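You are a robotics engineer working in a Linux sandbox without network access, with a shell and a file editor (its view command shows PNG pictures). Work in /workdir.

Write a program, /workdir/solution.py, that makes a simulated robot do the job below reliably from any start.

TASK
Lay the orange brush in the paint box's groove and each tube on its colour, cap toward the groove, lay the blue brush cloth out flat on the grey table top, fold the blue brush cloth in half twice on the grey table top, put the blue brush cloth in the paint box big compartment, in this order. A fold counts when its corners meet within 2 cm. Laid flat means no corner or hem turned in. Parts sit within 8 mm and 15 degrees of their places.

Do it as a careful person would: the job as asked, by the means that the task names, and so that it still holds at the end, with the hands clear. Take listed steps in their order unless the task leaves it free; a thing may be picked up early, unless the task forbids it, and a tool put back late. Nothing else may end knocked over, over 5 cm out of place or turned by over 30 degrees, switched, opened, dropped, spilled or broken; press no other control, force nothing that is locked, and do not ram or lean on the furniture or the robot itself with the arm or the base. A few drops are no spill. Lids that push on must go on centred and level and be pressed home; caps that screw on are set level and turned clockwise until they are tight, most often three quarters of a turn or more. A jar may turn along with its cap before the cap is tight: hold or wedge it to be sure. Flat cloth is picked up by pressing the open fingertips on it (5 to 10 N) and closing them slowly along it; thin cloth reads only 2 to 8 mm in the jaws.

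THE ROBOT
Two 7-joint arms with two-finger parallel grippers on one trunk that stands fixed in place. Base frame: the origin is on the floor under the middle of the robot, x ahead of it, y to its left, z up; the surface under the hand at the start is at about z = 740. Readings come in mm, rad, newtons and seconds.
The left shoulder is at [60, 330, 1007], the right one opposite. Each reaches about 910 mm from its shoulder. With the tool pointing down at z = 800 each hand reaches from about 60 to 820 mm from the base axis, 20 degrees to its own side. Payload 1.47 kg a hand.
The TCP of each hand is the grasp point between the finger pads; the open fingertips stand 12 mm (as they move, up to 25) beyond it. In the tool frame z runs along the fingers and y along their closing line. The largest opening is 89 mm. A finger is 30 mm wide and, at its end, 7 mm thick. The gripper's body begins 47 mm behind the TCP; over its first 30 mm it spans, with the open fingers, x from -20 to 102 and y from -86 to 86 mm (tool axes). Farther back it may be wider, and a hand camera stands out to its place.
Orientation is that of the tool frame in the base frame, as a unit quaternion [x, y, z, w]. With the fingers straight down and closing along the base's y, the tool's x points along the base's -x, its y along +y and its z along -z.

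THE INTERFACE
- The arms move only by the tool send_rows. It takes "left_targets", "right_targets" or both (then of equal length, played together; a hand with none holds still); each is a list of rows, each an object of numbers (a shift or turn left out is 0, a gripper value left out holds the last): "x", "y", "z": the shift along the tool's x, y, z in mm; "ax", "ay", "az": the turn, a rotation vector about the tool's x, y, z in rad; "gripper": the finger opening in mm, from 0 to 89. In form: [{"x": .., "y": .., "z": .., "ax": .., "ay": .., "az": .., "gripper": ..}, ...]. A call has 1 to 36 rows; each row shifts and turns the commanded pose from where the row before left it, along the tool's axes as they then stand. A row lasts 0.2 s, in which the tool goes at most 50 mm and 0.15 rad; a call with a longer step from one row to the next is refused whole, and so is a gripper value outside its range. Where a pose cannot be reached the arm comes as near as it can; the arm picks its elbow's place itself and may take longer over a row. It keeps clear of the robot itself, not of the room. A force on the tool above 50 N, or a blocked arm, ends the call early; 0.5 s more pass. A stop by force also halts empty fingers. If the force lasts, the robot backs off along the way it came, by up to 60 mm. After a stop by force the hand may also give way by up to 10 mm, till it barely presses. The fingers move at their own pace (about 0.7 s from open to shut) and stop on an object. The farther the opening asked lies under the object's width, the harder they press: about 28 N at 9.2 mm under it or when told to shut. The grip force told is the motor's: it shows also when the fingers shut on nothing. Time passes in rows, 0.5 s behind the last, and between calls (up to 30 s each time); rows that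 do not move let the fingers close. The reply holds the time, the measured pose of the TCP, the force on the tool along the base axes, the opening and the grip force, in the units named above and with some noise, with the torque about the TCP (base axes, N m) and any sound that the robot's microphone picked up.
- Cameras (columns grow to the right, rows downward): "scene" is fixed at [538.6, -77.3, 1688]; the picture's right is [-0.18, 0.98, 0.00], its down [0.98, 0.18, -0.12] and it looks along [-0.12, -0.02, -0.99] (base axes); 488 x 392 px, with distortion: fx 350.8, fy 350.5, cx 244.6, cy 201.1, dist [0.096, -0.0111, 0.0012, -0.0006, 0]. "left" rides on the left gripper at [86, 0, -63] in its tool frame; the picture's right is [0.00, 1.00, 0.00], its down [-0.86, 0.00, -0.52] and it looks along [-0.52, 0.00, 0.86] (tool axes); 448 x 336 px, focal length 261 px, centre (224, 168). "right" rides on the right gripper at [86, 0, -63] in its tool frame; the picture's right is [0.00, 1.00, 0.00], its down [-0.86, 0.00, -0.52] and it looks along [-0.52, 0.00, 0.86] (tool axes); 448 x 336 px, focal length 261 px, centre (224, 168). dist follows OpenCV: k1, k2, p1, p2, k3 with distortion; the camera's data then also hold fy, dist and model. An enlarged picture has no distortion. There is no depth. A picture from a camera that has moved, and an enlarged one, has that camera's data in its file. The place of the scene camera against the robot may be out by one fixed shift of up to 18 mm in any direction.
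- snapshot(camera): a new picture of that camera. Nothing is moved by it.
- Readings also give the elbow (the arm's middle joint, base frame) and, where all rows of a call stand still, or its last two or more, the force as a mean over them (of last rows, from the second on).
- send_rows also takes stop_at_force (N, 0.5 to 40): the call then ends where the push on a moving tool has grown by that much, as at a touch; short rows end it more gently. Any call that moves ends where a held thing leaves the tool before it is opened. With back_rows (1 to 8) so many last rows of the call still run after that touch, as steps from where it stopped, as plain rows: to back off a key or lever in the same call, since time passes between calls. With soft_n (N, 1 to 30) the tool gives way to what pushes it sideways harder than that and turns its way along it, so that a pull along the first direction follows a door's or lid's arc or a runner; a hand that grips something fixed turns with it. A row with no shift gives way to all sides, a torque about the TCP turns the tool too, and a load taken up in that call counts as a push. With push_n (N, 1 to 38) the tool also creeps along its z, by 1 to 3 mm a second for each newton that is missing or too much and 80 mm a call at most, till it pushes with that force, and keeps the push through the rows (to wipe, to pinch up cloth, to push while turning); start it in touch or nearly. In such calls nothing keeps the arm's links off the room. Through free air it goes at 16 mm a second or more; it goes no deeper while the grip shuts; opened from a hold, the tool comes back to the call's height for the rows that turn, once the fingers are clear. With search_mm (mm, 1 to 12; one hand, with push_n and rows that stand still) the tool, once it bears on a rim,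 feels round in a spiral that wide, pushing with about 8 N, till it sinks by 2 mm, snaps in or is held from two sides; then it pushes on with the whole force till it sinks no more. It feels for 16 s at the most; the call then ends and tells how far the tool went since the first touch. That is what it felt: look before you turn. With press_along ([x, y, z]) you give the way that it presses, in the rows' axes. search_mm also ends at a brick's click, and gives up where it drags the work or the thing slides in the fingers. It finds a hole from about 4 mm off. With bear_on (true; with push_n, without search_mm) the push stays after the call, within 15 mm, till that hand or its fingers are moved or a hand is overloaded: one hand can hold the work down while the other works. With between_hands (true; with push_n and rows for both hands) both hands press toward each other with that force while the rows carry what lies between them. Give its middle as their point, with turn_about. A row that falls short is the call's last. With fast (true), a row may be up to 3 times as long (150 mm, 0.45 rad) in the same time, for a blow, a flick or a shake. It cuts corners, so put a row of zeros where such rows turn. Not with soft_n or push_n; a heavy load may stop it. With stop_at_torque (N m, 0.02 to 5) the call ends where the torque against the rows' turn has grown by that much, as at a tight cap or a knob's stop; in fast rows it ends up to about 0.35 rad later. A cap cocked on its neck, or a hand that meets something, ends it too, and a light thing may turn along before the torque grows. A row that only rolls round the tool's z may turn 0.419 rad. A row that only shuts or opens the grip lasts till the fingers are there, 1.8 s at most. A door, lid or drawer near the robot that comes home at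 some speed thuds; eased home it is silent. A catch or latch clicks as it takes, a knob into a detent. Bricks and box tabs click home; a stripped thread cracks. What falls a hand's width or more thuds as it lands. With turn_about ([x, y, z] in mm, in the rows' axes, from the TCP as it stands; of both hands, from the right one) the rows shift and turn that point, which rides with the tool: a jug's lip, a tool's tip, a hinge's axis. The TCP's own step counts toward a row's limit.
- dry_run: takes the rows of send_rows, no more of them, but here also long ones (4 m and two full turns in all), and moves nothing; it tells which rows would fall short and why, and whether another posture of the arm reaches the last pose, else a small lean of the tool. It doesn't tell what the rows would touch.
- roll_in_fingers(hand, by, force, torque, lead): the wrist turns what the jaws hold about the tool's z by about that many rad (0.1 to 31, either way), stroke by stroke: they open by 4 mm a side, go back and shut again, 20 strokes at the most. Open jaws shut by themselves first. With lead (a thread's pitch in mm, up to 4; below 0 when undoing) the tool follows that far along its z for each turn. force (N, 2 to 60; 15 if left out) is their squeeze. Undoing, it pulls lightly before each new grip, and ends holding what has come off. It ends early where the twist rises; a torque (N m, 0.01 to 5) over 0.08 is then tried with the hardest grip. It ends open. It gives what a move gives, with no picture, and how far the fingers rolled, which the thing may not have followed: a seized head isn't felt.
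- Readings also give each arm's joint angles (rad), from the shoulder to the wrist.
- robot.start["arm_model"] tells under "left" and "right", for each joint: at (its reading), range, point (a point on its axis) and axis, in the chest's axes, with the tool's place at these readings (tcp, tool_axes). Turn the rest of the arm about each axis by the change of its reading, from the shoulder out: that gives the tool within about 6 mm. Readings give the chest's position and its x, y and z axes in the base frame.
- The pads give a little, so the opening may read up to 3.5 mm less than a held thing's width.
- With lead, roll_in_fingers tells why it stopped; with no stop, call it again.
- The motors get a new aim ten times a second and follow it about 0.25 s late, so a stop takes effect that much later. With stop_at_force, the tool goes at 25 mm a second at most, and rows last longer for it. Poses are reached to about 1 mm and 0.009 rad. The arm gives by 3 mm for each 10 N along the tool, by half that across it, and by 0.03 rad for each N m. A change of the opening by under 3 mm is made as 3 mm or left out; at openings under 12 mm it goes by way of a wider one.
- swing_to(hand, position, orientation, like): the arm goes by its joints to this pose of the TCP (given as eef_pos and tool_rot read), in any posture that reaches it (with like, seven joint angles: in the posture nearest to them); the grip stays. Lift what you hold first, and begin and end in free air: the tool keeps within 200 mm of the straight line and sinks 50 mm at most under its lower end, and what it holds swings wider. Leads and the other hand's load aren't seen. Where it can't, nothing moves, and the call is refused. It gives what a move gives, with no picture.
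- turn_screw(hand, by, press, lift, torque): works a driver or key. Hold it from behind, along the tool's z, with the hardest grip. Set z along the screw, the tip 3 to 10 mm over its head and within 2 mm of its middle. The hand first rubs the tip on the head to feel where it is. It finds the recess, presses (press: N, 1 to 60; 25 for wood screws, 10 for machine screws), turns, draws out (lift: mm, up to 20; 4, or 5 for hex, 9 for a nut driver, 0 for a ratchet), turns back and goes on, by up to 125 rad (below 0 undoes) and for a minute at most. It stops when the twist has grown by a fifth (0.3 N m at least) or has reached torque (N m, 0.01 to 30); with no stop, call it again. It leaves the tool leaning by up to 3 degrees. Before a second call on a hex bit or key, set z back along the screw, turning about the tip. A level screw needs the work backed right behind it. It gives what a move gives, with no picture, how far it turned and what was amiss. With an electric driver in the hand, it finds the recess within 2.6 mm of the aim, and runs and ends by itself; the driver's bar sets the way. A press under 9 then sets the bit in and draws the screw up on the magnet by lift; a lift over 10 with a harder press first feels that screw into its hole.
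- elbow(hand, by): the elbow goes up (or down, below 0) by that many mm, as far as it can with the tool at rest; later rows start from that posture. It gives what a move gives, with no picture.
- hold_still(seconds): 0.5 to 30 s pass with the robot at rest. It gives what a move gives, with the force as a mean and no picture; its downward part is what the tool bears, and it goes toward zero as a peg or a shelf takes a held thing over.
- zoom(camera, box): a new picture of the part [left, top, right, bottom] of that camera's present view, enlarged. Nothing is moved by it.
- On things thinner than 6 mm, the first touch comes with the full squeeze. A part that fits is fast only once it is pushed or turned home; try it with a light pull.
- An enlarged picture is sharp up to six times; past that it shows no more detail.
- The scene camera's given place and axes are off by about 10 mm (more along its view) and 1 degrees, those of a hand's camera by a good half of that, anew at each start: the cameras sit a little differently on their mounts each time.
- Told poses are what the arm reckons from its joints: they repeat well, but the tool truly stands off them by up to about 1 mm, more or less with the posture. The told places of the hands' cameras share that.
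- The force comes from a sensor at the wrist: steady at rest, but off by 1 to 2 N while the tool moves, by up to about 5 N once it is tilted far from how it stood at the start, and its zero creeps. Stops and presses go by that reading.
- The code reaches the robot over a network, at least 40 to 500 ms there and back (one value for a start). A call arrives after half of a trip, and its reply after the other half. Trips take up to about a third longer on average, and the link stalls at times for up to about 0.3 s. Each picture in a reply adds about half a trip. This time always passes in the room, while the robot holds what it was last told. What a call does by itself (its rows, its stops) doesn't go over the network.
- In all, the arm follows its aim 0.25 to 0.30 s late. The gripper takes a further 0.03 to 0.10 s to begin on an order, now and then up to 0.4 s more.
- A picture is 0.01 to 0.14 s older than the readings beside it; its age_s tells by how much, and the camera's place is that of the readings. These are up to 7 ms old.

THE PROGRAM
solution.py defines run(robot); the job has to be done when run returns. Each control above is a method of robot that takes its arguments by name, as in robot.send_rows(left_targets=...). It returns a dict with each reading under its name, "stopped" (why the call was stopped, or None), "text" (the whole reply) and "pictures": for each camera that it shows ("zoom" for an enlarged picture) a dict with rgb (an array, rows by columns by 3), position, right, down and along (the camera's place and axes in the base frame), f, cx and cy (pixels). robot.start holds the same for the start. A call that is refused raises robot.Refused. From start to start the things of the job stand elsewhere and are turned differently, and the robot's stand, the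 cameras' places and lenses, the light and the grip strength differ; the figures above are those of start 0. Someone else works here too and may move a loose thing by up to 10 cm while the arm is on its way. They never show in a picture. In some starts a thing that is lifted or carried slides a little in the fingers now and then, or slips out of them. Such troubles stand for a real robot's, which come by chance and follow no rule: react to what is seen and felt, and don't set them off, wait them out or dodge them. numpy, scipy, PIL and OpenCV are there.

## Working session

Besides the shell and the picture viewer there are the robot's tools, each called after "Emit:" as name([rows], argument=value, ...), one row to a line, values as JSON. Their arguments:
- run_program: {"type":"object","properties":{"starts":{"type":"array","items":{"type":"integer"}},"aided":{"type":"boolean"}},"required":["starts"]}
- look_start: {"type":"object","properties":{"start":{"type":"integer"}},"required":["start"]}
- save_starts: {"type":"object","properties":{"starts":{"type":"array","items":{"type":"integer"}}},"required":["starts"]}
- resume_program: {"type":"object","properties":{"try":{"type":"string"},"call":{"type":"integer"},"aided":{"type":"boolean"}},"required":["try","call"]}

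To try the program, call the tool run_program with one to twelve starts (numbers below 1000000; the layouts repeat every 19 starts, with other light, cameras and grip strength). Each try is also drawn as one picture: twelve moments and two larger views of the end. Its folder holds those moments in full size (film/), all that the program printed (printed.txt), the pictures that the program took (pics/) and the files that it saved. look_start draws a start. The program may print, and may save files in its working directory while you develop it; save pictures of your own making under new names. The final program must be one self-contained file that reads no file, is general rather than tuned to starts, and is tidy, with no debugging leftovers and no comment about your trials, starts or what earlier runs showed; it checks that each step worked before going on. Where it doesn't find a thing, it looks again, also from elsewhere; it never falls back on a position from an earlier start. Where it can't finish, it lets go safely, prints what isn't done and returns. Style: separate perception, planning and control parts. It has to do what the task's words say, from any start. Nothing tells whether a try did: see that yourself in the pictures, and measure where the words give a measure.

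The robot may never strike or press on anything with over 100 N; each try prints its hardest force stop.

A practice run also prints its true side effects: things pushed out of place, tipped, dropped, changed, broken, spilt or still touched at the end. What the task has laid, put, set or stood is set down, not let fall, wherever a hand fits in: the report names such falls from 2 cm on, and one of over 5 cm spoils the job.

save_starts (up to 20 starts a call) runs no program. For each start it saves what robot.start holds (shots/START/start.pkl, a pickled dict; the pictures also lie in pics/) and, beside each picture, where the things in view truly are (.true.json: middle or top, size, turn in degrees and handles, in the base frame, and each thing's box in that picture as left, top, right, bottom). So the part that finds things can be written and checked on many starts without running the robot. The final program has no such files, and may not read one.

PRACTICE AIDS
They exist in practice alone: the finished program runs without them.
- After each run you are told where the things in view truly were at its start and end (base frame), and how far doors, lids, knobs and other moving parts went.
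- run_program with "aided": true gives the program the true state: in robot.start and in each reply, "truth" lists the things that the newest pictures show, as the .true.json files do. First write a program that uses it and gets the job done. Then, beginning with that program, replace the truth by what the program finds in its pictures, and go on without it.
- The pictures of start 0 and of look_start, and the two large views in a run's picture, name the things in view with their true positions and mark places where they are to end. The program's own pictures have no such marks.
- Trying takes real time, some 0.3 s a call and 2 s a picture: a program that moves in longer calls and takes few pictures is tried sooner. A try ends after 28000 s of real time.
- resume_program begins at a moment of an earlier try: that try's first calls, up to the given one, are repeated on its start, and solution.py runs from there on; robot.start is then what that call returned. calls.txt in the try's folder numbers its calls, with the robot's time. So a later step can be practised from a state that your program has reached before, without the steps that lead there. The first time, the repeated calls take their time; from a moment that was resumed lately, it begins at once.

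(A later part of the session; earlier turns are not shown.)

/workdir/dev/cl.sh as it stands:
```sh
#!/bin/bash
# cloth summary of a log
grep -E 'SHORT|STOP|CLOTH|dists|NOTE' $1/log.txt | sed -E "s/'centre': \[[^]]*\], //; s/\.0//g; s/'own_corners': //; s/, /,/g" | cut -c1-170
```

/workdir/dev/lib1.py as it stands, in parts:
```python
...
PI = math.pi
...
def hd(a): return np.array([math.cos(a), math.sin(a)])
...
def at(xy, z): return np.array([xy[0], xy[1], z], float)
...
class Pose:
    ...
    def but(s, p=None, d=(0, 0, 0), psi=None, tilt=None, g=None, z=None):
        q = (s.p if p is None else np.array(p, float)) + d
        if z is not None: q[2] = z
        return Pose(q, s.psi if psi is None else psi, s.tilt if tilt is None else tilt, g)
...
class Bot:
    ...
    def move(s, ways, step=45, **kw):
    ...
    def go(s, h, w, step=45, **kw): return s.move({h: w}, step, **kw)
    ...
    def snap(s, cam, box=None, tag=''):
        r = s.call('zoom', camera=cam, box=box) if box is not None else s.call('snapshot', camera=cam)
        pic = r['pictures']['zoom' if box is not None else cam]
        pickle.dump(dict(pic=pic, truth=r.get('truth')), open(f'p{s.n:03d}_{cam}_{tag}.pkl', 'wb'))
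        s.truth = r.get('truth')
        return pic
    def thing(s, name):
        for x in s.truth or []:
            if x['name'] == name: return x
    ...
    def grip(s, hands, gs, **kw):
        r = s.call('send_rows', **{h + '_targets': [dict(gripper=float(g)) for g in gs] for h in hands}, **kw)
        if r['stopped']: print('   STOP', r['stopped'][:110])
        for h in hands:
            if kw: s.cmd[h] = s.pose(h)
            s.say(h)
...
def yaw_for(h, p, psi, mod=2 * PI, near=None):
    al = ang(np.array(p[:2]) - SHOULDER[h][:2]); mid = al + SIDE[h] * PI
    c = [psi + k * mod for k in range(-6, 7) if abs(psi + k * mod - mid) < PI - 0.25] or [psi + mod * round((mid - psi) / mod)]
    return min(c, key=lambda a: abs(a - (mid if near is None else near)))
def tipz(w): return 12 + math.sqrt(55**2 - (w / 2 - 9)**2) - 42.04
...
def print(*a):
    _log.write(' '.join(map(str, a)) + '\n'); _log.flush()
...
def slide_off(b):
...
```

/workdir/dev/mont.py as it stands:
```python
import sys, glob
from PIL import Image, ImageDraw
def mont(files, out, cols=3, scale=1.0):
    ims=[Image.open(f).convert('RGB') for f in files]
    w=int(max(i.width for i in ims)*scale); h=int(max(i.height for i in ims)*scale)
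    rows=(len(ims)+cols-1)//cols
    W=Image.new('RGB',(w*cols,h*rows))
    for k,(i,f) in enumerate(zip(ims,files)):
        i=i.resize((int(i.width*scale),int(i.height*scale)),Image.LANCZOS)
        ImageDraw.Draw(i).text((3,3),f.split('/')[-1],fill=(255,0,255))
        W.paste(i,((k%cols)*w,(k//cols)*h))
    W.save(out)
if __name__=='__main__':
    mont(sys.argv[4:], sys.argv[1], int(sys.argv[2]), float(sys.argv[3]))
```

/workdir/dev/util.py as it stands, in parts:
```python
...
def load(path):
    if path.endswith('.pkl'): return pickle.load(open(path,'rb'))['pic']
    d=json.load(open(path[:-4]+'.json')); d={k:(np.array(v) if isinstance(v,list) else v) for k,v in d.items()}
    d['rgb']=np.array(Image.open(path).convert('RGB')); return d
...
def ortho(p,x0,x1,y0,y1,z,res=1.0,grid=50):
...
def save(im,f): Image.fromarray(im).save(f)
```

```bash
cd /workdir && for s in 0 13 8 2; do echo == $s; dev/cl.sh runs/008_start$s; done; cat runs/008_start13/printed.txt | head -40; ls runs/008_start13
```

```text
== 0
NOTE rot2 40
[6] CLOTH slid {'top_z': 749,[[655,121,741],[672,-180,741],[933,-164,645],[934,134,664]],'lies_open': 0.8}
[12] CLOTH flat {'top_z': 742,[[281,-92,741],[283,-393,741],[644,-395,741],[643,-92,741]],'lies_open': 1}
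NOTE openings [2.4,2.8]
[17] CLOTH held {'top_z': 769,[[296,-90,752],[298,-392,753],[622,-395,741],[618,-91,741]],'lies_open': 0.94}
[21] CLOTH mid {'top_z': 834,[[507,-91,818],[511,-392,817],[622,-395,741],[618,-91,741]],'lies_open': 0.55}
   SHORT ['left hand out of reach,approached as far as the arm can: row 11 (row 11: the arm is stretched; short by 11 mm and 0 rad)']
[25] CLOTH fold1 {'top_z': 758,[[619,-95,743],[613,-388,758],[622,-394,741],[619,-91,741]],'lies_open': 0.53}
   dists {'01': 293,'02': 299,'03': 4,'12': 20,'13': 298,'23': 303}
[32] CLOTH turned {'top_z': 770,[[293,-89,741],[550,-121,758],[609,-136,741],[330,-76,741]],'lies_open': 0.5}
   dists {'01': 260,'02': 319,'03': 39,'12': 63,'13': 225,'23': 285}
NOTE openings [3.2,2.4]
[37] CLOTH held {'top_z': 783,[[310,-98,741],[527,-106,757],[585,-121,741],[326,-94,753]],'lies_open': 0.47}
[41] CLOTH mid {'top_z': 834,[[457,-119,790],[527,-105,757],[585,-121,741],[464,-112,810]],'lies_open': 0.29}
[45] CLOTH fold2 {'top_z': 784,[[506,-119,746],[520,-98,744],[583,-110,741],[535,-123,752]],'lies_open': 0.26}
   dists {'01': 25,'02': 78,'03': 30,'12': 64,'13': 30,'23': 51}
== 13
NOTE one 40
[6] CLOTH slid {'top_z': 748,[[674,258,741],[659,-43,741],[929,-58,651],[934,239,647]],'lies_open': 0.79}
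[12] CLOTH flat {'top_z': 742,[[281,11,741],[281,-292,741],[644,-293,741],[642,9,741]],'lies_open': 1}
NOTE openings [2.4,2.4]
[17] CLOTH held {'top_z': 769,[[296,11,755],[295,-290,753],[619,-294,741],[617,9,741]],'lies_open': 0.95}
[21] CLOTH mid {'top_z': 834,[[507,9,820],[508,-292,817],[619,-294,741],[617,9,741]],'lies_open': 0.55}
[25] CLOTH fold1 {'top_z': 761,[[620,6,742],[615,-289,752],[619,-294,741],[618,9,741]],'lies_open': 0.53}
   dists {'01': 295,'02': 300,'03': 4,'12': 13,'13': 298,'23': 303}
NOTE openings [8.4]
[30] CLOTH held {'top_z': 784,[[621,-11,742],[587,-295,784],[607,-304,742],[619,-8,741]],'lies_open': 0.48}
[33] CLOTH mid {'top_z': 837,[[621,-11,742],[592,-123,837],[597,-145,790],[619,-8,741]],'lies_open': 0.27}
[37] CLOTH fold2 {'top_z': 774,[[622,-6,742],[615,-8,744],[620,-16,753],[619,-4,741]],'lies_open': 0.26}
   dists {'01': 8,'02': 15,'03': 4,'12': 13,'13': 6,'23': 17}
== 8
NOTE lean 40
[6] CLOTH slid {'top_z': 749,[[668,246,741],[670,-56,741],[934,-55,644],[932,247,652]],'lies_open': 0.79}
[12] CLOTH flat {'top_z': 742,[[280,60,741],[283,-242,741],[645,-242,741],[642,61,741]],'lies_open': 1}
NOTE openings [2.4,2.4]
[17] CLOTH held {'top_z': 772,[[295,59,753],[299,-240,756],[623,-241,741],[617,63,741]],'lies_open': 0.95}
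[21] CLOTH mid {'top_z': 836,[[506,59,818],[511,-239,820],[623,-241,741],[617,63,741]],'lies_open': 0.55}
[25] CLOTH fold1 {'top_z': 760,[[615,55,754],[614,-235,756],[624,-241,741],[617,63,741]],'lies_open': 0.53}
   dists {'01': 290,'02': 296,'03': 15,'12': 19,'13': 298,'23': 304}
NOTE openings [7.7]
[30] CLOTH held {'top_z': 786,[[617,36,754],[586,-241,786],[611,-251,745],[619,44,741]],'lies_open': 0.48}
[33] CLOTH mid {'top_z': 837,[[618,37,753],[588,-49,837],[606,-95,815],[619,44,741]],'lies_open': 0.29}
   SHORT ['right hand out of reach,approached as far as the arm can: row 11 (row 11: the arm is stretched; short by 11 mm and 0 rad)']
[37] CLOTH fold2 {'top_z': 775,[[621,81,742],[617,78,744],[621,72,749],[618,87,741]],'lies_open': 0.27}
   dists {'01': 5,'02': 11,'03': 7,'12': 9,'13': 10,'23': 17}
== 2
NOTE lean 36
[6] CLOTH slid {'top_z': 748,[[672,226,741],[662,-77,741],[931,-89,650],[935,212,646]],'lies_open': 0.79}
[12] CLOTH flat {'top_z': 743,[[283,8,741],[279,-292,741],[642,-301,741],[646,2,741]],'lies_open': 1}
NOTE openings [2.5,2.5]
[17] CLOTH held {'top_z': 768,[[296,6,748],[291,-291,753],[618,-299,741],[619,5,741]],'lies_open': 0.97}
[21] CLOTH mid {'top_z': 833,[[511,2,813],[508,-294,818],[618,-299,741],[619,4,741]],'lies_open': 0.57}
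[25] CLOTH fold1 {'top_z': 759,[[605,0,759],[613,-292,754],[620,-299,741],[621,4,741]],'lies_open': 0.52}
   dists {'01': 292,'02': 300,'03': 24,'12': 16,'13': 296,'23': 303}
NOTE openings [7.6]
[30] CLOTH held {'top_z': 785,[[608,-17,758],[586,-298,785],[606,-309,741],[620,-13,741]],'lies_open': 0.48}
[33] CLOTH mid {'top_z': 856,[[609,-17,758],[595,-106,838],[609,-140,801],[620,-13,741]],'lies_open': 0.29}
[37] CLOTH fold2 {'top_z': 776,[[621,31,743],[612,34,743],[617,24,751],[620,34,741]],'lies_open': 0.27}
   dists {'01': 9,'02': 11,'03': 4,'12': 14,'13': 8,'23': 14}
calls.txt
film
film.png
log.txt
p006_scene_slid.pkl
p012_scene_flat.pkl
p017_scene_held.pkl
p019_left_.pkl
p020_right_.pkl
p021_scene_mid.pkl
p025_scene_fold1.pkl
p030_scene_held.pkl
p032_right_.pkl
p033_scene_mid.pkl
p037_scene_fold2.pkl
pics
printed.txt
solution.py
```

```bash
cd /workdir && python3 -c "
import json
for t in json.load(open('shots/0/pics/000_scene.true.json'))['things']: print(t)
" ; cat shots/0/pics/000_left.json; cat runs/008_start13/calls.txt | cut -c1-120
```

```text
{'name': 'white small tube', 'centre': [548.0, 146.0, 754.0], 'size': [106.0, 35.0, 25.0], 'yaw': -90.0, 'tilt': 7, 'foot_top_z': [734.0, 773.0], 'box': [298, 249, 340, 264]}
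{'name': 'yellow small tube', 'centre': [444.0, 14.0, 754.0], 'size': [106.0, 35.0, 25.0], 'yaw': 90.0, 'tilt': 7, 'foot_top_z': [734.0, 773.0], 'box': [254, 198, 295, 215]}
{'name': 'red small tube', 'centre': [548.0, 15.0, 754.0], 'size': [106.0, 35.0, 25.0], 'yaw': 90.0, 'tilt': 7, 'foot_top_z': [734.0, 773.0], 'box': [253, 237, 289, 253]}
{'name': 'green small tube', 'centre': [444.0, 146.0, 754.0], 'size': [106.0, 35.0, 25.0], 'yaw': -90.0, 'tilt': 7, 'foot_top_z': [734.0, 773.0], 'box': [304, 209, 345, 227]}
{'name': 'blue small tube', 'centre': [496.0, 14.0, 754.0], 'size': [106.0, 35.0, 25.0], 'yaw': 90.0, 'tilt': 7, 'foot_top_z': [734.0, 773.0], 'box': [250, 217, 292, 234]}
{'name': 'black small tube', 'centre': [496.0, 146.0, 754.0], 'size': [106.0, 35.0, 25.0], 'yaw': -90.0, 'tilt': 7, 'foot_top_z': [734.0, 773.0], 'box': [301, 229, 342, 247]}
{'name': 'blue brush cloth', 'centre': [714.0, 22.0, 747.0], 'corners': [[513.0, -79.0, 741.0], [867.0, -151.0, 741.0], [907.0, 149.0, 741.0], [559.0, 201.0, 751.0]], 'top_z': 772.0, 'own_corners': [[559.0, 201.0, 751.0], [513.0, -79.0, 741.0], [867.0, -151.0, 741.0], [907.0, 149.0, 741.0]], 'lies_open': 1.0, 'box': [181, 228, 342, 404]}
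{'name': 'grey table top', 'top': [573.0, -370.0, 740.0], 'size': [1210.0, 705.0], 'yaw': 90.0}
{'name': 'paint box big compartment', 'top': [512.0, 80.0, 746.0], 'size': [258.0, 196.0], 'yaw': -90.0}
{'name': 'canvas key', 'centre': [441.0, 319.0, 759.0], 'size': [18.0, 50.0, 5.0], 'yaw': -180.0, 'tilt': 0, 'foot_top_z': [757.0, 762.0], 'box': [383, 223, 403, 232]}
{'name': 'canvas key', 'centre': [389.0, 319.0, 759.0], 'size': [18.0, 50.0, 5.0], 'yaw': -180.0, 'tilt': 0, 'foot_top_z': [757.0, 762.0]}
{'name': 'paint box', 'centre': [438.0, 80.0, 753.0], 'size': [270.0, 356.0, 26.0], 'yaw': -90.0, 'tilt': 0, 'foot_top_z': [740.0, 766.0], 'box': [244, 134, 363, 289]}
{'name': 'canvas key', 'centre': [493.0, 319.0, 759.0], 'size': [18.0, 50.0, 5.0], 'yaw': -180.0, 'tilt': 0, 'foot_top_z': [757.0, 762.0], 'box': [380, 244, 401, 253]}
{'name': 'canvas key', 'centre': [337.0, 319.0, 759.0], 'size': [18.0, 50.0, 5.0], 'yaw': -180.0, 'tilt': 0, 'foot_top_z': [757.0, 762.0]}
{'name': 'key rest', 'centre': [415.0, 355.0, 748.0], 'size': [150.0, 220.0, 17.0], 'yaw': -90.0, 'tilt': 0, 'foot_top_z': [740.0, 757.0], 'box': [371, 206, 437, 268]}
{'name': 'canvas key', 'centre': [441.0, 399.0, 759.0], 'size': [18.0, 50.0, 5.0], 'yaw': -180.0, 'tilt': 0, 'foot_top_z': [757.0, 762.0], 'box': [414, 230, 436, 238]}
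{"position": [335.6, 189.8, 1085.9], "right": [-0.0015, 1.0, -0.0003], "down": [0.8567, 0.0014, 0.5158], "along": [0.5158, 0.0005, -0.8567], "f": 260.8, "cx": 224.0, "cy": 168.0, "age_s": 0.015}1 7.5 s send_rows
2 9.0 s send_rows
3 10.4 s send_rows
4 14.0 s send_rows
5 18.4 s send_rows
6 18.5 s snapshot
7 21.9 s send_rows
8 24.1 s send_rows
9 25.5 s send_rows
10 32.7 s send_rows
11 34.6 s send_rows
12 34.7 s snapshot
13 36.2 s send_rows
14 37.7 s send_rows
15 42.1 s send_rows
16 43.1 s send_rows
17 43.2 s snapshot
18 47.8 s send_rows
19 47.8 s snapshot
20 47.9 s snapshot
21 48.1 s snapshot
22 50.2 s send_rows
23 53.6 s send_rows
24 57.8 s send_rows
25 57.9 s snapshot
26 61.9 s send_rows
27 63.3 s send_rows
28 73.3 s send_rows
29 74.3 s send_rows
30 74.4 s snapshot
31 77.8 s send_rows
32 77.9 s snapshot
33 78.0 s snapshot
34 79.8 s send_rows
35 84.0 s send_rows
36 88.3 s send_rows
37 88.4 s snapshot
```

View /workdir/runs/008_start13/film.png

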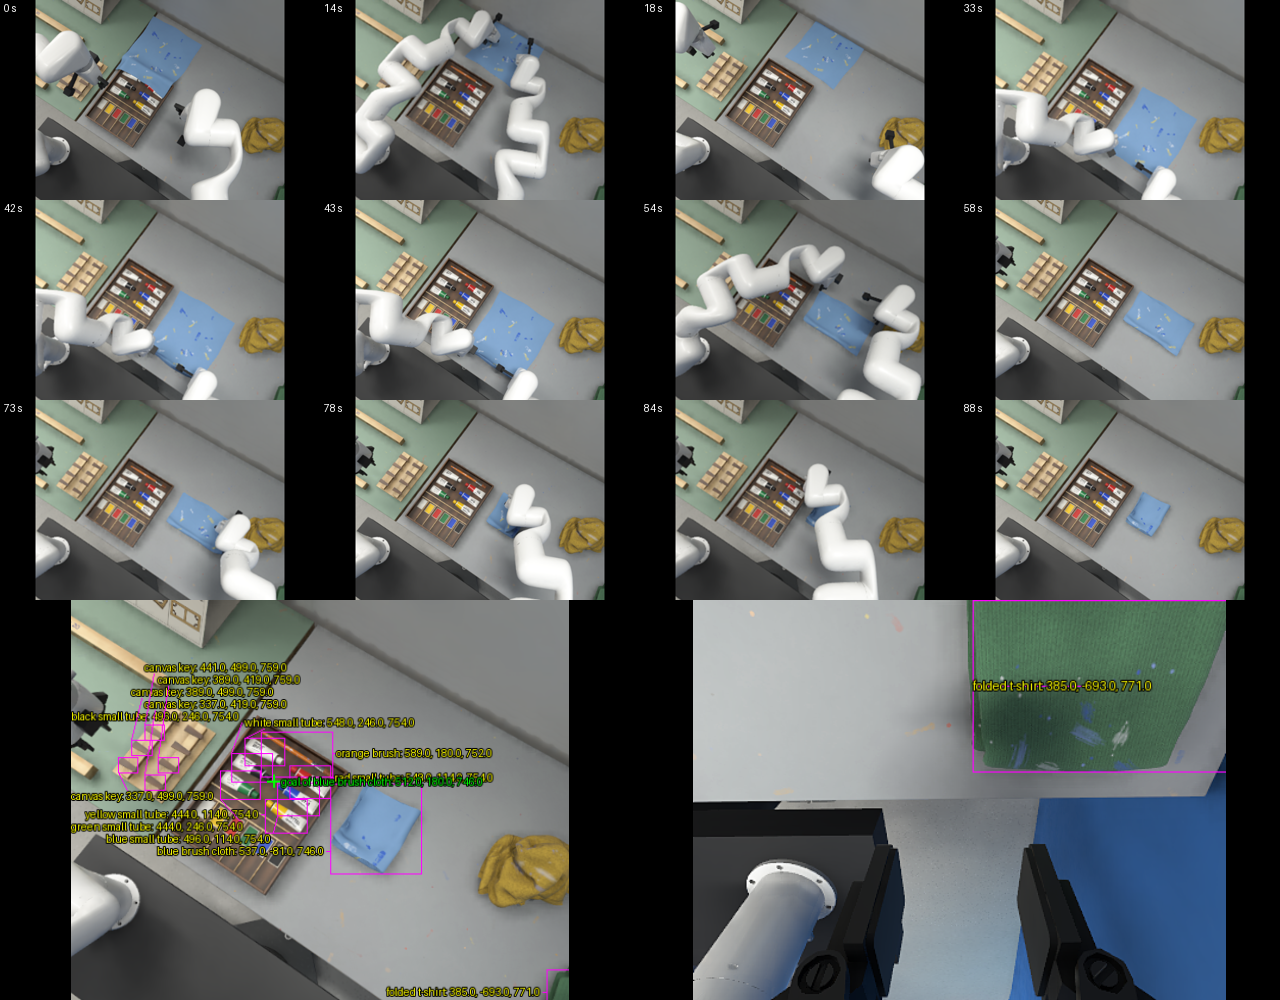

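```bash
cd /workdir && ls runs/002_start1/pics runs/003_start3/pics | grep png; grep -il "someone\|moved" runs/*/printed.txt; cat runs/008_start15/printed.txt | head
```

```text
000_left.png
000_right.png
000_scene.png
000_left.png
000_right.png
000_scene.png
002_scene.png
003_zoom.png
005_left.png
006_zoom.png
009_left.png
010_zoom.png
012_left.png
013_zoom.png
016_left.png
018_left.png
```

```bash
cd /workdir && python3 dev/mont.py v/a.png 3 1 runs/003_start3/pics/{003_zoom,005_left,006_zoom,009_left,010_zoom,012_left,013_zoom,016_left,018_left}.png
```

```text
(no output)
```

View /workdir/v/a.png

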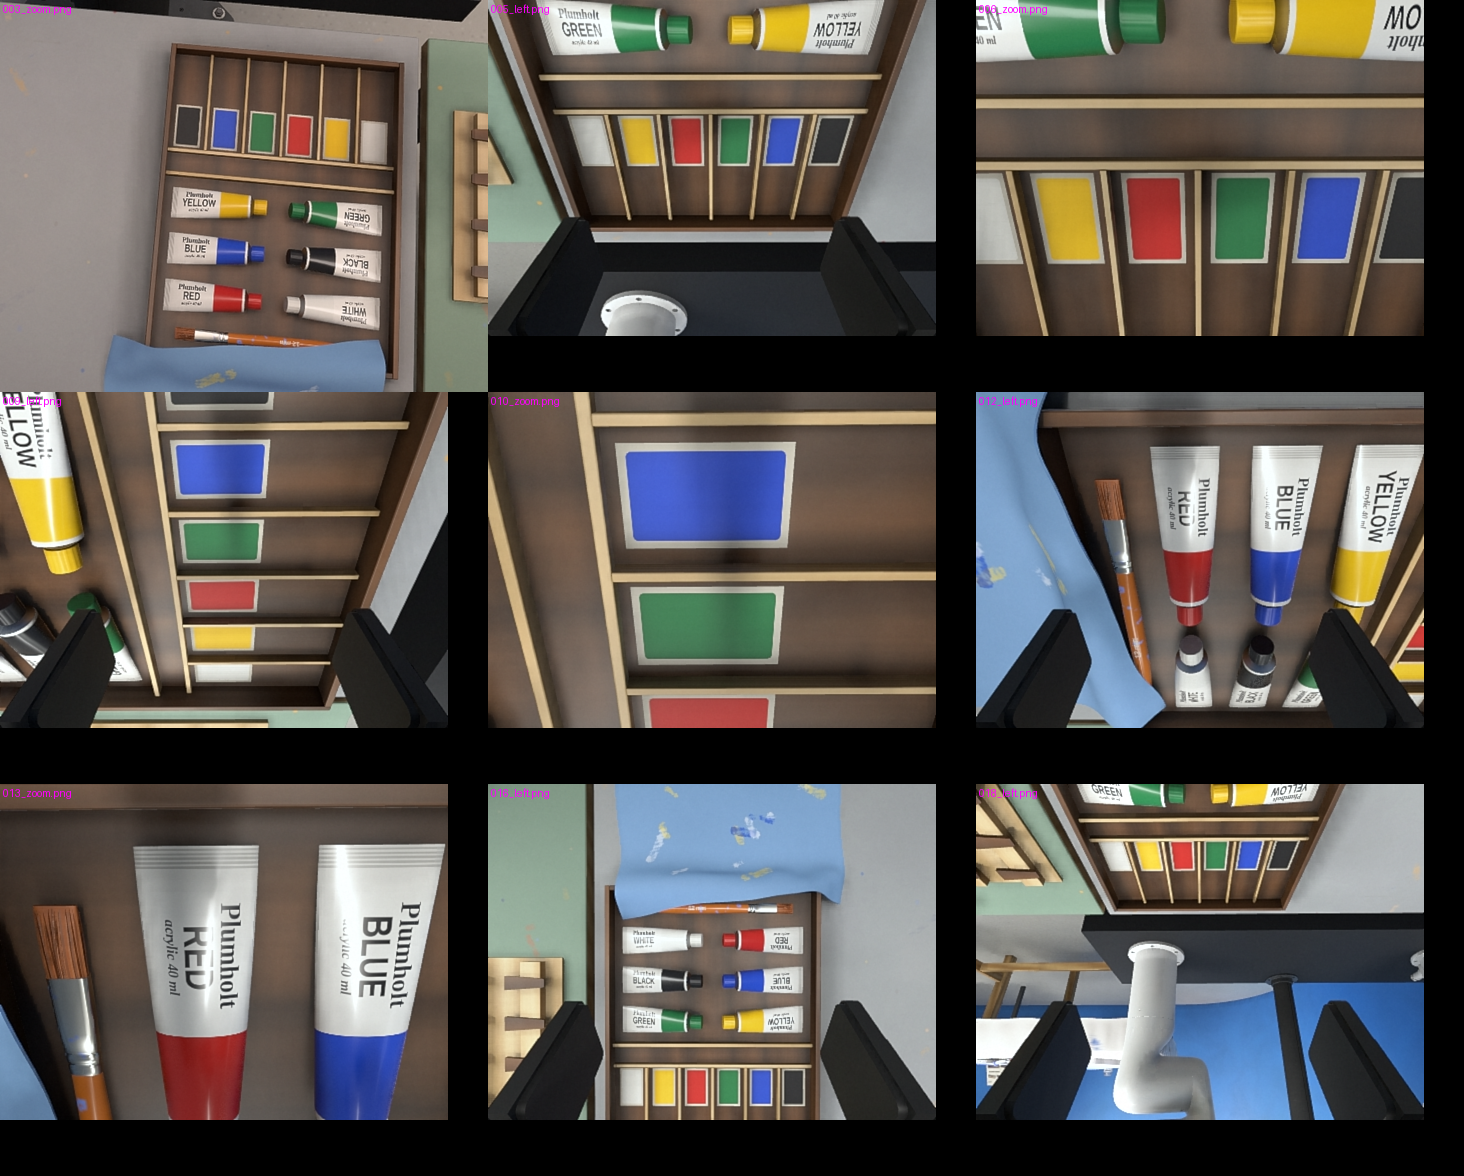

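```bash
cd /workdir && cat > /tmp/m1.py <<'E'
import sys; sys.path.insert(0,'dev')
from util import *
ims=[]
for n in ('005_left','009_left','016_left'):
    p=load(f'runs/003_start3/pics/{n}.png'); print(p['position'],p['along'])
    ims.append(ortho(p,250,430,80,380,746,0.33,20))
save(np.vstack(ims[:2]),'v/a.png')
E
python3 /tmp/m1.py
```

```text
[465.6 229.5 962.2] [-0.5189 -0.0026 -0.8549]
[350.6 124.  892.2] [ 0.0037  0.5209 -0.8536]
[ 540.2  229.9 1098. ] [ 2.1e-03  5.0e-04 -1.0e+00]
```

View /workdir/v/a.png

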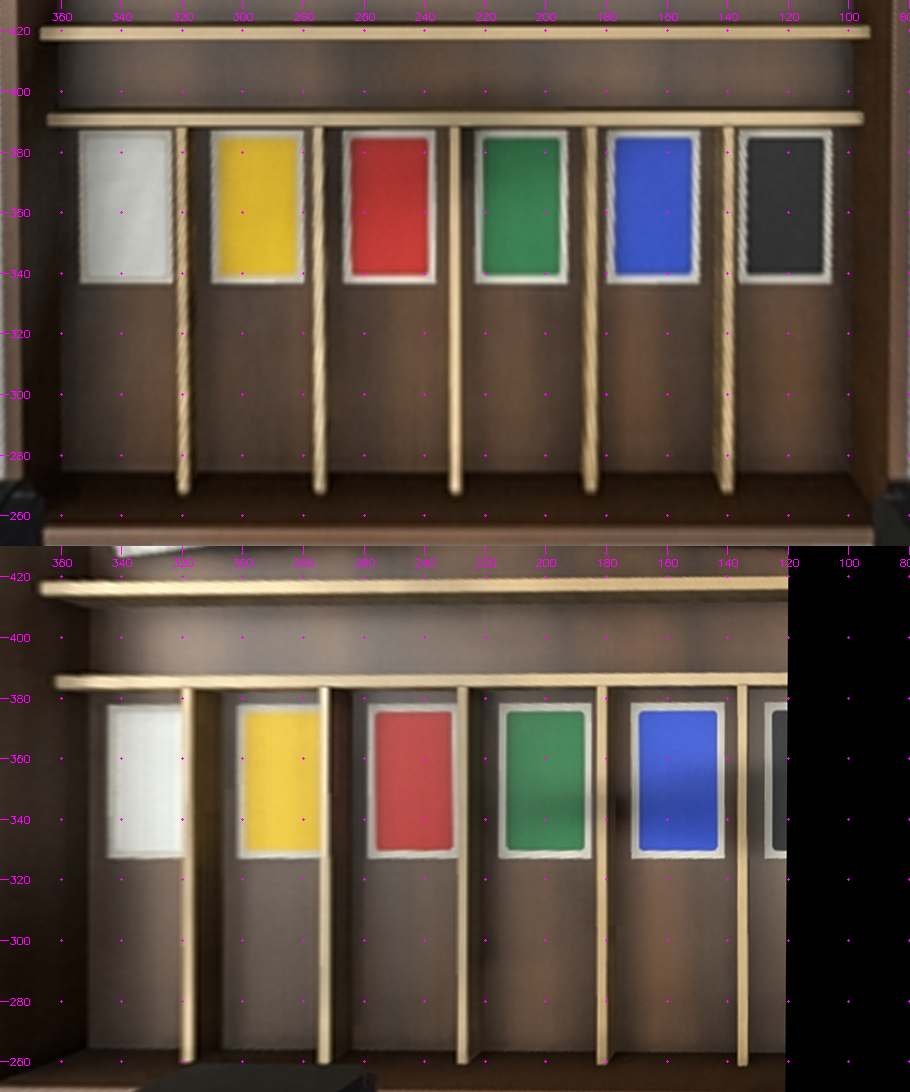

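```bash
cd /workdir && cat > dev/e8.py <<'E'
ORDER = ['black', 'blue', 'green', 'red', 'yellow', 'white']
def parts(b, tag):
    b.snap('left', tag=tag)
    print('NOTE', tag, [(t['name'].split()[0], t['centre'], t['yaw'], t['tilt']) for t in b.truth if ('tube' in t['name'] or t['name'] in ('orange brush', 'paint box')) and tag.split('_')[0] in t['name'] or t['name'] == 'paint box'])
def calib(b, y0):
    b.move({'left': Pose([367, y0, 930], PI), 'right': Pose([330, -480, 1000], 0)})
    b.snap('left', tag='cal')
    b.go('left', Pose([357, y0 + 50, 950], 1.5 * PI)); b.snap('left', tag='cal')
    b.go('left', Pose([357, y0 - 50, 950], 0.5 * PI)); b.snap('left', tag='cal')
    b.move({'left': Pose([300, 560, 1000], 0.75 * PI), 'right': Pose([347, y0 - 40, 950], 0)}); b.snap('right', tag='cal')
    b.go('right', Pose([367, y0 - 40, 950], -PI)); b.snap('right', tag='cal')
    b.go('right', Pose([330, -560, 1000], -PI + 0.4))
    b.snap('scene', tag='cal')
def scene_box(b, pic, P, half):
    d = np.array(P) - pic['position']; z = d @ pic['along']; u = pic['cx'] + pic['f'] * (d @ pic['right']) / z; v = pic['cy'] + pic['f'] * (d @ pic['down']) / z
    H, W = pic['rgb'].shape[:2]; r = half * pic['f'] / z; w = r * W / H
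    u = min(max(u, w), W - w); v = min(max(v, r), H - r)
    return [int(u - w), int(v - r), int(u + w), int(v + r)]
def run(robot):
    b = Bot(robot); h = 'left'
    y0 = b.thing('paint box')['centre'][1]
    calib(b, y0); sc = b.last['pictures']['scene']
    b.snap('scene', scene_box(b, sc, [438, y0, 746], 230), tag='box')
    b.snap('scene', scene_box(b, sc, [700, y0, 746], 280), tag='cloth'); b.snap('scene', tag='cloth')
    slide_off(b)
    b.move({'left': Pose([300, 560, 1000], PI), 'right': Pose([330, -560, 1000], b.cmd['right'].psi)})
    b.snap('scene', scene_box(b, sc, [438, y0, 746], 230), tag='parts')
    b.go(h, Pose([500, y0, 960], PI, g=89)); b.snap(h, tag='parts')
    t = b.thing('orange brush'); c = np.array(t['centre'])
    G = Pose(at(c, 749 + tipz(12)), 1.5 * PI)
    b.go(h, G.but(z=900, g=89)); parts(b, 'brush_over')
    b.go(h, G.but(z=800, g=23)); b.go(h, G, 15); b.grip([h], [23, 12, 4, 4]); b.go(h, G.but(d=(0, 0, 32)), 15); parts(b, 'brush_held')
    P = Pose([399, y0, 755.5 + tipz(12)], G.psi)
    b.go(h, P.but(z=G.p[2] + 32), 30); parts(b, 'brush_above'); b.go(h, P, 10); b.grip([h], [18, 18]); b.go(h, P.but(z=900, g=None), 30); b.grip([h], [89]); parts(b, 'brush_done')
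    for k in (0, 5, 1, 4, 2, 3):
        name = ORDER[k]; b.snap('scene', tag='next'); t = b.thing(name + ' small tube'); c = np.array(t['centre']); a = math.radians(t['yaw'])
        off = {0: 16, 5: 22, 1: 10, 4: 16, 2: 22, 3: 10}[k]
        G = Pose(at(c[:2] + hd(a) * off, 751 + tipz(27)), yaw_for(h, c, a + PI))
        b.go(h, G.but(z=870, g=89)); parts(b, name + '_over')
        b.go(h, G.but(z=810, g=39)); b.go(h, G, 15); b.grip([h], [39, 30, 20, 20]); b.go(h, G.but(d=(0, 0, 32)), 15); parts(b, name + '_held'); w = b.last['left_opening']
        dy = {0: 3.5, 5: -3.5}.get(k, 0)
        P = Pose([325 + off, y0 + (k - 2.5) * 43.5 + dy, 755.5 + tipz(27)], PI + dy / (53 + off))
        b.go(h, P.but(z=G.p[2] + 32), 30); parts(b, name + '_above'); b.go(h, P, 10); b.grip([h], [w + 5] * 2); b.go(h, P.but(z=820), 20); b.go(h, Pose([335, P.p[1], 870], PI, g=89)); parts(b, name + '_done')
    b.go(h, Pose([367, y0, 930], PI)); b.snap(h, tag='all')
    b.go(h, Pose([300, 560, 1000], PI)); b.snap('scene', scene_box(b, sc, [438, y0, 746], 230), tag='all')
E
cat dev/lib1.py dev/e8.py > solution.py
```

```text
(no output)
```

Emit:
run_program(starts=[0,3,5], aided=true)

```text
start 0: the program crashed; ended at 33 s after 12 calls; force stops 0; side effects: none; picture: runs/010_start0/film.png
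truly, at the start (base frame, mm): white small tube middle [548.0, 146.0, 754.0], turned -90.0 degrees; yellow small tube middle [444.0, 14.0, 754.0], turned 90.0 degrees; red small tube middle [548.0, 15.0, 754.0], turned 90.0 degrees; green small tube middle [444.0, 146.0, 754.0], turned -90.0 degrees; blue small tube middle [496.0, 14.0, 754.0], turned 90.0 degrees; black small tube middle [496.0, 146.0, 754.0], turned -90.0 degrees; blue brush cloth middle [714.0, 22.0, 747.0], its own corners [[559.0, 201.0, 751.0], [513.0, -79.0, 741.0], [867.0, -151.0, 741.0], [907.0, 149.0, 741.0]], 100% lying open; grey table top top [573.0, -370.0, 740.0], turned 90.0 degrees; paint box big compartment top [512.0, 80.0, 746.0], turned -90.0 degrees; canvas key middle [441.0, 319.0, 759.0], turned -180.0 degrees; canvas key middle [389.0, 319.0, 759.0], turned -180.0 degrees; paint box middle [438.0, 80.0, 753.0], turned -90.0 degrees; canvas key middle [493.0, 319.0, 759.0], turned -180.0 degrees; canvas key middle [337.0, 319.0, 759.0], turned -180.0 degrees; key rest middle [415.0, 355.0, 748.0], turned -90.0 degrees; canvas key middle [441.0, 399.0, 759.0], turned -180.0 degrees
truly, at the end (base frame, mm): white small tube middle [548.0, 146.0, 754.0], turned -90.0 degrees; yellow small tube middle [444.0, 14.0, 754.0], turned 90.0 degrees; red small tube middle [548.0, 15.0, 754.0], turned 90.0 degrees; green small tube middle [444.0, 146.0, 754.0], turned -90.0 degrees; blue small tube middle [496.0, 14.0, 754.0], turned 90.0 degrees; black small tube middle [496.0, 146.0, 754.0], turned -90.0 degrees; blue brush cloth middle [714.0, 22.0, 747.0], its own corners [[559.0, 201.0, 751.0], [513.0, -79.0, 741.0], [867.0, -151.0, 741.0], [907.0, 149.0, 741.0]], 100%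 lying open; grey table top top [573.0, -370.0, 740.0], turned 90.0 degrees; paint box big compartment top [512.0, 80.0, 746.0], turned -90.0 degrees; long stretcher bar middle [275.0, 660.0, 757.0], turned 90.0 degrees; canvas key middle [337.0, 399.0, 759.0], turned -180.0 degrees; canvas key middle [389.0, 399.0, 759.0], turned -180.0 degrees; canvas key middle [441.0, 399.0, 759.0], turned -180.0 degrees; folded t-shirt middle [385.0, -793.0, 771.0], turned -89.0 degrees; canvas key middle [337.0, 319.0, 759.0], turned -180.0 degrees; folded t-shirt middle [394.0, -788.0, 750.0], turned -91.0 degrees
Traceback (most recent call last):
  File "solution.py", line 257, in run
    calib(b, y0); sc = b.last['pictures']['scene']
                       ~~~~~~~~~~~~~~~~~~^^^^^^^^^
KeyError: 'scene'

start 3: the program crashed; ended at 33 s after 12 calls; force stops 0; side effects: none; picture: runs/010_start3/film.png
truly, at the start (base frame, mm): white small tube middle [548.0, 296.0, 754.0], turned -90.0 degrees; yellow small tube middle [444.0, 164.0, 754.0], turned 90.0 degrees; red small tube middle [548.0, 164.0, 754.0], turned 90.0 degrees; green small tube middle [444.0, 296.0, 754.0], turned -90.0 degrees; blue small tube middle [496.0, 164.0, 754.0], turned 90.0 degrees; black small tube middle [496.0, 296.0, 754.0], turned -90.0 degrees; orange brush middle [589.0, 230.0, 752.0], turned -90.0 degrees; blue brush cloth middle [763.0, 214.0, 745.0], its own corners [[576.0, 348.0, 747.0], [597.0, 60.0, 741.0], [928.0, 82.0, 741.0], [923.0, 381.0, 741.0]], 99% lying open; grey table top top [573.0, -220.0, 740.0], turned 90.0 degrees; paint box big compartment top [512.0, 230.0, 746.0], turned -90.0 degrees; paint box middle [438.0, 230.0, 753.0], turned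 -90.0 degrees; canvas key middle [389.0, 469.0, 759.0], turned -180.0 degrees; canvas key middle [337.0, 469.0, 759.0], turned -180.0 degrees; canvas key middle [441.0, 469.0, 759.0], turned -180.0 degrees; canvas key middle [493.0, 469.0, 759.0], turned -180.0 degrees; key rest middle [415.0, 505.0, 748.0], turned -90.0 degrees
truly, at the end (base frame, mm): white small tube middle [548.0, 296.0, 754.0], turned -90.0 degrees; yellow small tube middle [444.0, 164.0, 754.0], turned 90.0 degrees; red small tube middle [548.0, 164.0, 754.0], turned 90.0 degrees; green small tube middle [444.0, 296.0, 754.0], turned -90.0 degrees; blue small tube middle [496.0, 164.0, 754.0], turned 90.0 degrees; black small tube middle [496.0, 296.0, 754.0], turned -90.0 degrees; orange brush middle [589.0, 230.0, 752.0], turned -90.0 degrees; blue brush cloth middle [763.0, 214.0, 745.0], its own corners [[576.0, 348.0, 747.0], [597.0, 60.0, 741.0], [928.0, 82.0, 741.0], [923.0, 381.0, 741.0]], 99% lying open; grey table top top [573.0, -220.0, 740.0], turned 90.0 degrees; paint box big compartment top [512.0, 230.0, 746.0], turned -90.0 degrees; canvas key middle [337.0, 549.0, 759.0], turned 180.0 degrees; folded t-shirt middle [385.0, -643.0, 771.0], turned -89.0 degrees; canvas key middle [389.0, 549.0, 759.0], turned 180.0 degrees; canvas key middle [337.0, 469.0, 759.0], turned -180.0 degrees; folded t-shirt middle [393.0, -638.0, 750.0], turned -91.0 degrees; canvas key middle [389.0, 469.0, 759.0], turned -180.0 degrees
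Traceback (most recent call last):
  File "solution.py", line 257, in run
    calib(b, y0); sc = b.last['pictures']['scene']
                       ~~~~~~~~~~~~~~~~~~^^^^^^^^^
KeyError: 'scene'

start 5: the program crashed; ended at 29 s after 12 calls; force stops 0; side effects: none; picture: runs/010_start5/film.png
truly, at the start (base frame, mm): white small tube middle [548.0, 246.0, 754.0], turned -90.0 degrees; yellow small tube middle [444.0, 114.0, 754.0], turned 90.0 degrees; red small tube middle [548.0, 114.0, 754.0], turned 90.0 degrees; green small tube middle [444.0, 246.0, 754.0], turned -90.0 degrees; blue small tube middle [496.0, 114.0, 754.0], turned 90.0 degrees; black small tube middle [496.0, 246.0, 754.0], turned -90.0 degrees; orange brush middle [589.0, 180.0, 752.0], turned -90.0 degrees; blue brush cloth middle [746.0, 185.0, 745.0], its own corners [[542.0, 306.0, 762.0], [589.0, 16.0, 757.0], [943.0, 65.0, 741.0], [894.0, 364.0, 741.0]], 100% lying open; grey table top top [572.0, -270.0, 740.0], turned 90.0 degrees; paint box big compartment top [512.0, 180.0, 746.0], turned -90.0 degrees; canvas key middle [389.0, 419.0, 759.0], turned -180.0 degrees; paint box middle [438.0, 180.0, 753.0], turned -90.0 degrees; canvas key middle [337.0, 419.0, 759.0], turned -180.0 degrees; canvas key middle [441.0, 419.0, 759.0], turned -180.0 degrees; canvas key middle [493.0, 419.0, 759.0], turned -180.0 degrees; key rest middle [415.0, 455.0, 748.0], turned -90.0 degrees
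truly, at the end (base frame, mm): white small tube middle [548.0, 246.0, 754.0], turned -90.0 degrees; yellow small tube middle [444.0, 114.0, 754.0], turned 90.0 degrees; red small tube middle [548.0, 114.0, 754.0], turned 90.0 degrees; green small tube middle [444.0, 246.0, 754.0], turned -90.0 degrees; blue small tube middle [496.0, 114.0, 754.0], turned 90.0 degrees; black small tube middle [496.0, 246.0, 754.0], turned -90.0 degrees; orange brush middle [589.0, 180.0, 752.0], turned -90.0 degrees; blue brush cloth middle [746.0, 185.0, 745.0], its own corners [[542.0, 306.0, 762.0], [589.0, 16.0, 757.0], [943.0, 65.0, 741.0], [894.0, 364.0, 741.0]], 100% lying open; grey table top top [572.0, -270.0, 740.0], turned 90.0 degrees; paint box big compartment top [512.0, 180.0, 746.0], turned -90.0 degrees; canvas key middle [337.0, 499.0, 759.0], turned 180.0 degrees; canvas key middle [389.0, 499.0, 759.0], turned 180.0 degrees; folded t-shirt middle [385.0, -693.0, 771.0], turned -89.0 degrees; canvas key middle [337.0, 419.0, 759.0], turned -180.0 degrees; canvas key middle [441.0, 499.0, 759.0], turned 180.0 degrees; folded t-shirt middle [393.0, -688.0, 750.0], turned -91.0 degrees
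Traceback (most recent call last):
  File "solution.py", line 257, in run
    calib(b, y0); sc = b.last['pictures']['scene']
                       ~~~~~~~~~~~~~~~~~~^^^^^^^^^
KeyError: 'scene'
```

```bash
cd /workdir && sed -i "s/calib(b, y0); sc = b.last\['pictures'\]\['scene'\]/calib(b, y0); sc = robot.start['pictures']['scene']/" dev/e8.py && cat dev/lib1.py dev/e8.py > solution.py; cat runs/010_start3/log.txt | cut -c1-200
```

```text
[1] t=5.7 l [366.6, 230.2, 929.9] psi=180 tilt=0 F=[-0.1, -0.2, 0.1] o=88.9 q=[0.5, -0.5, -0.1, 2.6, -0.1, 1.0, 0.4] dt=6
[1] t=5.7 r [331.1, -480.7, 1000.7] psi=0 tilt=0 F=[-0.1, 0.2, -0.1] o=88.9 q=[0.6, -1.0, -0.8, 2.4, -0.6, 1.5, -3.0] dt=6
[3] t=9.5 l [356.9, 280.0, 949.8] psi=270 tilt=0 F=[0.1, 0.0, 0.1] o=88.9 q=[0.1, -0.6, 0.1, 2.6, 0.0, 1.1, 1.7] dt=4
[5] t=15.7 l [357.2, 180.1, 949.4] psi=90 tilt=0 F=[0.1, 0.0, 0.1] o=88.9 q=[0.9, -0.5, -0.4, 2.5, -0.2, 1.1, -0.9] dt=8
[7] t=20.8 l [300.2, 559.3, 999.0] psi=135 tilt=0 F=[-0.1, 0.1, -0.1] o=88.9 q=[0.3, -0.8, -0.8, 2.4, -0.5, 1.4, -1.0] dt=6
[7] t=20.8 r [346.6, 189.0, 950.6] psi=0 tilt=0 F=[-0.2, 0.1, -0.1] o=88.9 q=[1.2, 0.4, -0.2, 1.5, 0.1, 1.2, -2.1] dt=6
[9] t=27.8 r [365.8, 189.4, 950.2] psi=-180 tilt=0 F=[-0.1, 0.2, 0.1] o=88.9 q=[1.6, 0.6, -0.8, 1.4, 0.4, 1.3, 0.8] dt=8
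[11] t=32.5 r [330.2, -560.3, 1000.2] psi=-157 tilt=0 F=[0.0, 0.1, -0.3] o=88.9 q=[0.9, -1.3, -1.0, 2.2, -1.0, 1.9, -0.2] dt=6
```

Emit:
run_program(starts=[0,3,5], aided=true)

```text
start 0: the program ran to its end; ended at 209 s after 133 calls; force stops 1, the hardest at 50 N; side effects: none; picture: runs/011_start0/film.png
truly, at the start (base frame, mm): white small tube middle [548.0, 146.0, 754.0], turned -90.0 degrees; yellow small tube middle [444.0, 14.0, 754.0], turned 90.0 degrees; red small tube middle [548.0, 15.0, 754.0], turned 90.0 degrees; green small tube middle [444.0, 146.0, 754.0], turned -90.0 degrees; blue small tube middle [496.0, 14.0, 754.0], turned 90.0 degrees; black small tube middle [496.0, 146.0, 754.0], turned -90.0 degrees; blue brush cloth middle [714.0, 22.0, 747.0], its own corners [[559.0, 201.0, 751.0], [513.0, -79.0, 741.0], [867.0, -151.0, 741.0], [907.0, 149.0, 741.0]], 100% lying open; grey table top top [573.0, -370.0, 740.0], turned 90.0 degrees; paint box big compartment top [512.0, 80.0, 746.0], turned -90.0 degrees; canvas key middle [441.0, 319.0, 759.0], turned -180.0 degrees; canvas key middle [389.0, 319.0, 759.0], turned -180.0 degrees; paint box middle [438.0, 80.0, 753.0], turned -90.0 degrees; canvas key middle [493.0, 319.0, 759.0], turned -180.0 degrees; canvas key middle [337.0, 319.0, 759.0], turned -180.0 degrees; key rest middle [415.0, 355.0, 748.0], turned -90.0 degrees; canvas key middle [441.0, 399.0, 759.0], turned -180.0 degrees
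truly, at the end (base frame, mm): white small tube middle [325.0, 188.0, 754.0], turned -3.0 degrees; yellow small tube middle [326.0, 144.0, 754.0], turned 1.0 degrees; red small tube middle [326.0, 101.0, 754.0], turned 0.0 degrees; green small tube middle [324.0, 58.0, 754.0], turned 0.0 degrees; blue small tube middle [326.0, 14.0, 754.0], turned 0.0 degrees; black small tube middle [325.0, -28.0, 754.0], turned 0.0 degrees; orange brush middle [589.0, 81.0, 752.0], turned -90.0 degrees; blue brush cloth middle [833.0, -27.0, 728.0], its own corners [[656.0, 124.0, 741.0], [667.0, -178.0, 741.0], [933.0, -167.0, 649.0], [934.0, 130.0, 663.0]], 79% lying open; grey table top top [573.0, -370.0, 740.0], turned 90.0 degrees; paint box big compartment top [512.0, 81.0, 746.0], turned -90.0 degrees; long stretcher bar middle [275.0, 660.0, 757.0], turned 90.0 degrees; canvas key middle [337.0, 399.0, 759.0], turned -180.0 degrees; canvas key middle [389.0, 399.0, 759.0], turned -180.0 degrees; canvas key middle [441.0, 399.0, 759.0], turned -180.0 degrees; folded t-shirt middle [385.0, -793.0, 771.0], turned -89.0 degrees; canvas key middle [337.0, 319.0, 759.0], turned -180.0 degrees

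start 3: the program ran to its end; ended at 211 s after 133 calls; force stops 2, the hardest at 50 N; side effects: none; picture: runs/011_start3/film.png
truly, at the start (base frame, mm): white small tube middle [548.0, 296.0, 754.0], turned -90.0 degrees; yellow small tube middle [444.0, 164.0, 754.0], turned 90.0 degrees; red small tube middle [548.0, 164.0, 754.0], turned 90.0 degrees; green small tube middle [444.0, 296.0, 754.0], turned -90.0 degrees; blue small tube middle [496.0, 164.0, 754.0], turned 90.0 degrees; black small tube middle [496.0, 296.0, 754.0], turned -90.0 degrees; orange brush middle [589.0, 230.0, 752.0], turned -90.0 degrees; blue brush cloth middle [763.0, 214.0, 745.0], its own corners [[576.0, 348.0, 747.0], [597.0, 60.0, 741.0], [928.0, 82.0, 741.0], [923.0, 381.0, 741.0]], 99% lying open; grey table top top [573.0, -220.0, 740.0], turned 90.0 degrees; paint box big compartment top [512.0, 230.0, 746.0], turned -90.0 degrees; paint box middle [438.0, 230.0, 753.0], turned -90.0 degrees; canvas key middle [389.0, 469.0, 759.0], turned -180.0 degrees; canvas key middle [337.0, 469.0, 759.0], turned -180.0 degrees; canvas key middle [441.0, 469.0, 759.0], turned -180.0 degrees; canvas key middle [493.0, 469.0, 759.0], turned -180.0 degrees; key rest middle [415.0, 505.0, 748.0], turned -90.0 degrees
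truly, at the end (base frame, mm): white small tube middle [326.0, 338.0, 754.0], turned -3.0 degrees; yellow small tube middle [324.0, 295.0, 754.0], turned 0.0 degrees; red small tube middle [326.0, 252.0, 754.0], turned 1.0 degrees; green small tube middle [326.0, 208.0, 754.0], turned 0.0 degrees; blue small tube middle [325.0, 164.0, 754.0], turned -1.0 degrees; black small tube middle [324.0, 123.0, 754.0], turned 1.0 degrees; orange brush middle [586.0, 231.0, 752.0], turned -90.0 degrees; blue brush cloth middle [831.0, 85.0, 729.0], its own corners [[660.0, 237.0, 741.0], [661.0, -66.0, 741.0], [935.0, -53.0, 651.0], [936.0, 242.0, 662.0]], 80% lying open; grey table top top [573.0, -220.0, 740.0], turned 90.0 degrees; paint box big compartment top [511.0, 231.0, 746.0], turned -90.0 degrees; canvas key middle [337.0, 549.0, 759.0], turned 180.0 degrees; folded t-shirt middle [385.0, -643.0, 771.0], turned -89.0 degrees; canvas key middle [389.0, 549.0, 759.0], turned 180.0 degrees; canvas key middle [337.0, 469.0, 759.0], turned -180.0 degrees; folded t-shirt middle [393.0, -638.0, 750.0], turned -91.0 degrees; canvas key middle [389.0, 469.0, 759.0], turned -180.0 degrees

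start 5: the program ran to its end; ended at 183 s after 133 calls; force stops 2, the hardest at 50 N; side effects: none; picture: runs/011_start5/film.png
truly, at the start (base frame, mm): white small tube middle [548.0, 246.0, 754.0], turned -90.0 degrees; yellow small tube middle [444.0, 114.0, 754.0], turned 90.0 degrees; red small tube middle [548.0, 114.0, 754.0], turned 90.0 degrees; green small tube middle [444.0, 246.0, 754.0], turned -90.0 degrees; blue small tube middle [496.0, 114.0, 754.0], turned 90.0 degrees; black small tube middle [496.0, 246.0, 754.0], turned -90.0 degrees; orange brush middle [589.0, 180.0, 752.0], turned -90.0 degrees; blue brush cloth middle [746.0, 185.0, 745.0], its own corners [[542.0, 306.0, 762.0], [589.0, 16.0, 757.0], [943.0, 65.0, 741.0], [894.0, 364.0, 741.0]], 100% lying open; grey table top top [572.0, -270.0, 740.0], turned 90.0 degrees; paint box big compartment top [512.0, 180.0, 746.0], turned -90.0 degrees; canvas key middle [389.0, 419.0, 759.0], turned -180.0 degrees; paint box middle [438.0, 180.0, 753.0], turned -90.0 degrees; canvas key middle [337.0, 419.0, 759.0], turned -180.0 degrees; canvas key middle [441.0, 419.0, 759.0], turned -180.0 degrees; canvas key middle [493.0, 419.0, 759.0], turned -180.0 degrees; key rest middle [415.0, 455.0, 748.0], turned -90.0 degrees
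truly, at the end (base frame, mm): white small tube middle [323.0, 288.0, 754.0], turned -4.0 degrees; yellow small tube middle [326.0, 245.0, 754.0], turned -1.0 degrees; red small tube middle [327.0, 201.0, 754.0], turned 0.0 degrees; green small tube middle [433.0, 247.0, 756.0], turned -80.0 degrees; blue small tube middle [325.0, 114.0, 754.0], turned 0.0 degrees; black small tube middle [323.0, 71.0, 754.0], turned 2.0 degrees; orange brush middle [589.0, 180.0, 752.0], turned -90.0 degrees; blue brush cloth middle [835.0, 78.0, 728.0], its own corners [[680.0, 241.0, 741.0], [655.0, -61.0, 741.0], [934.0, -66.0, 658.0], [935.0, 222.0, 648.0]], 78% lying open; grey table top top [572.0, -270.0, 740.0], turned 90.0 degrees; paint box big compartment top [512.0, 180.0, 746.0], turned -90.0 degrees; canvas key middle [337.0, 499.0, 759.0], turned 180.0 degrees; canvas key middle [389.0, 499.0, 759.0], turned 180.0 degrees; folded t-shirt middle [385.0, -693.0, 771.0], turned -89.0 degrees; canvas key middle [337.0, 419.0, 759.0], turned -180.0 degrees; canvas key middle [441.0, 499.0, 759.0], turned 180.0 degrees; folded t-shirt middle [393.0, -688.0, 750.0], turned -91.0 degrees
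```

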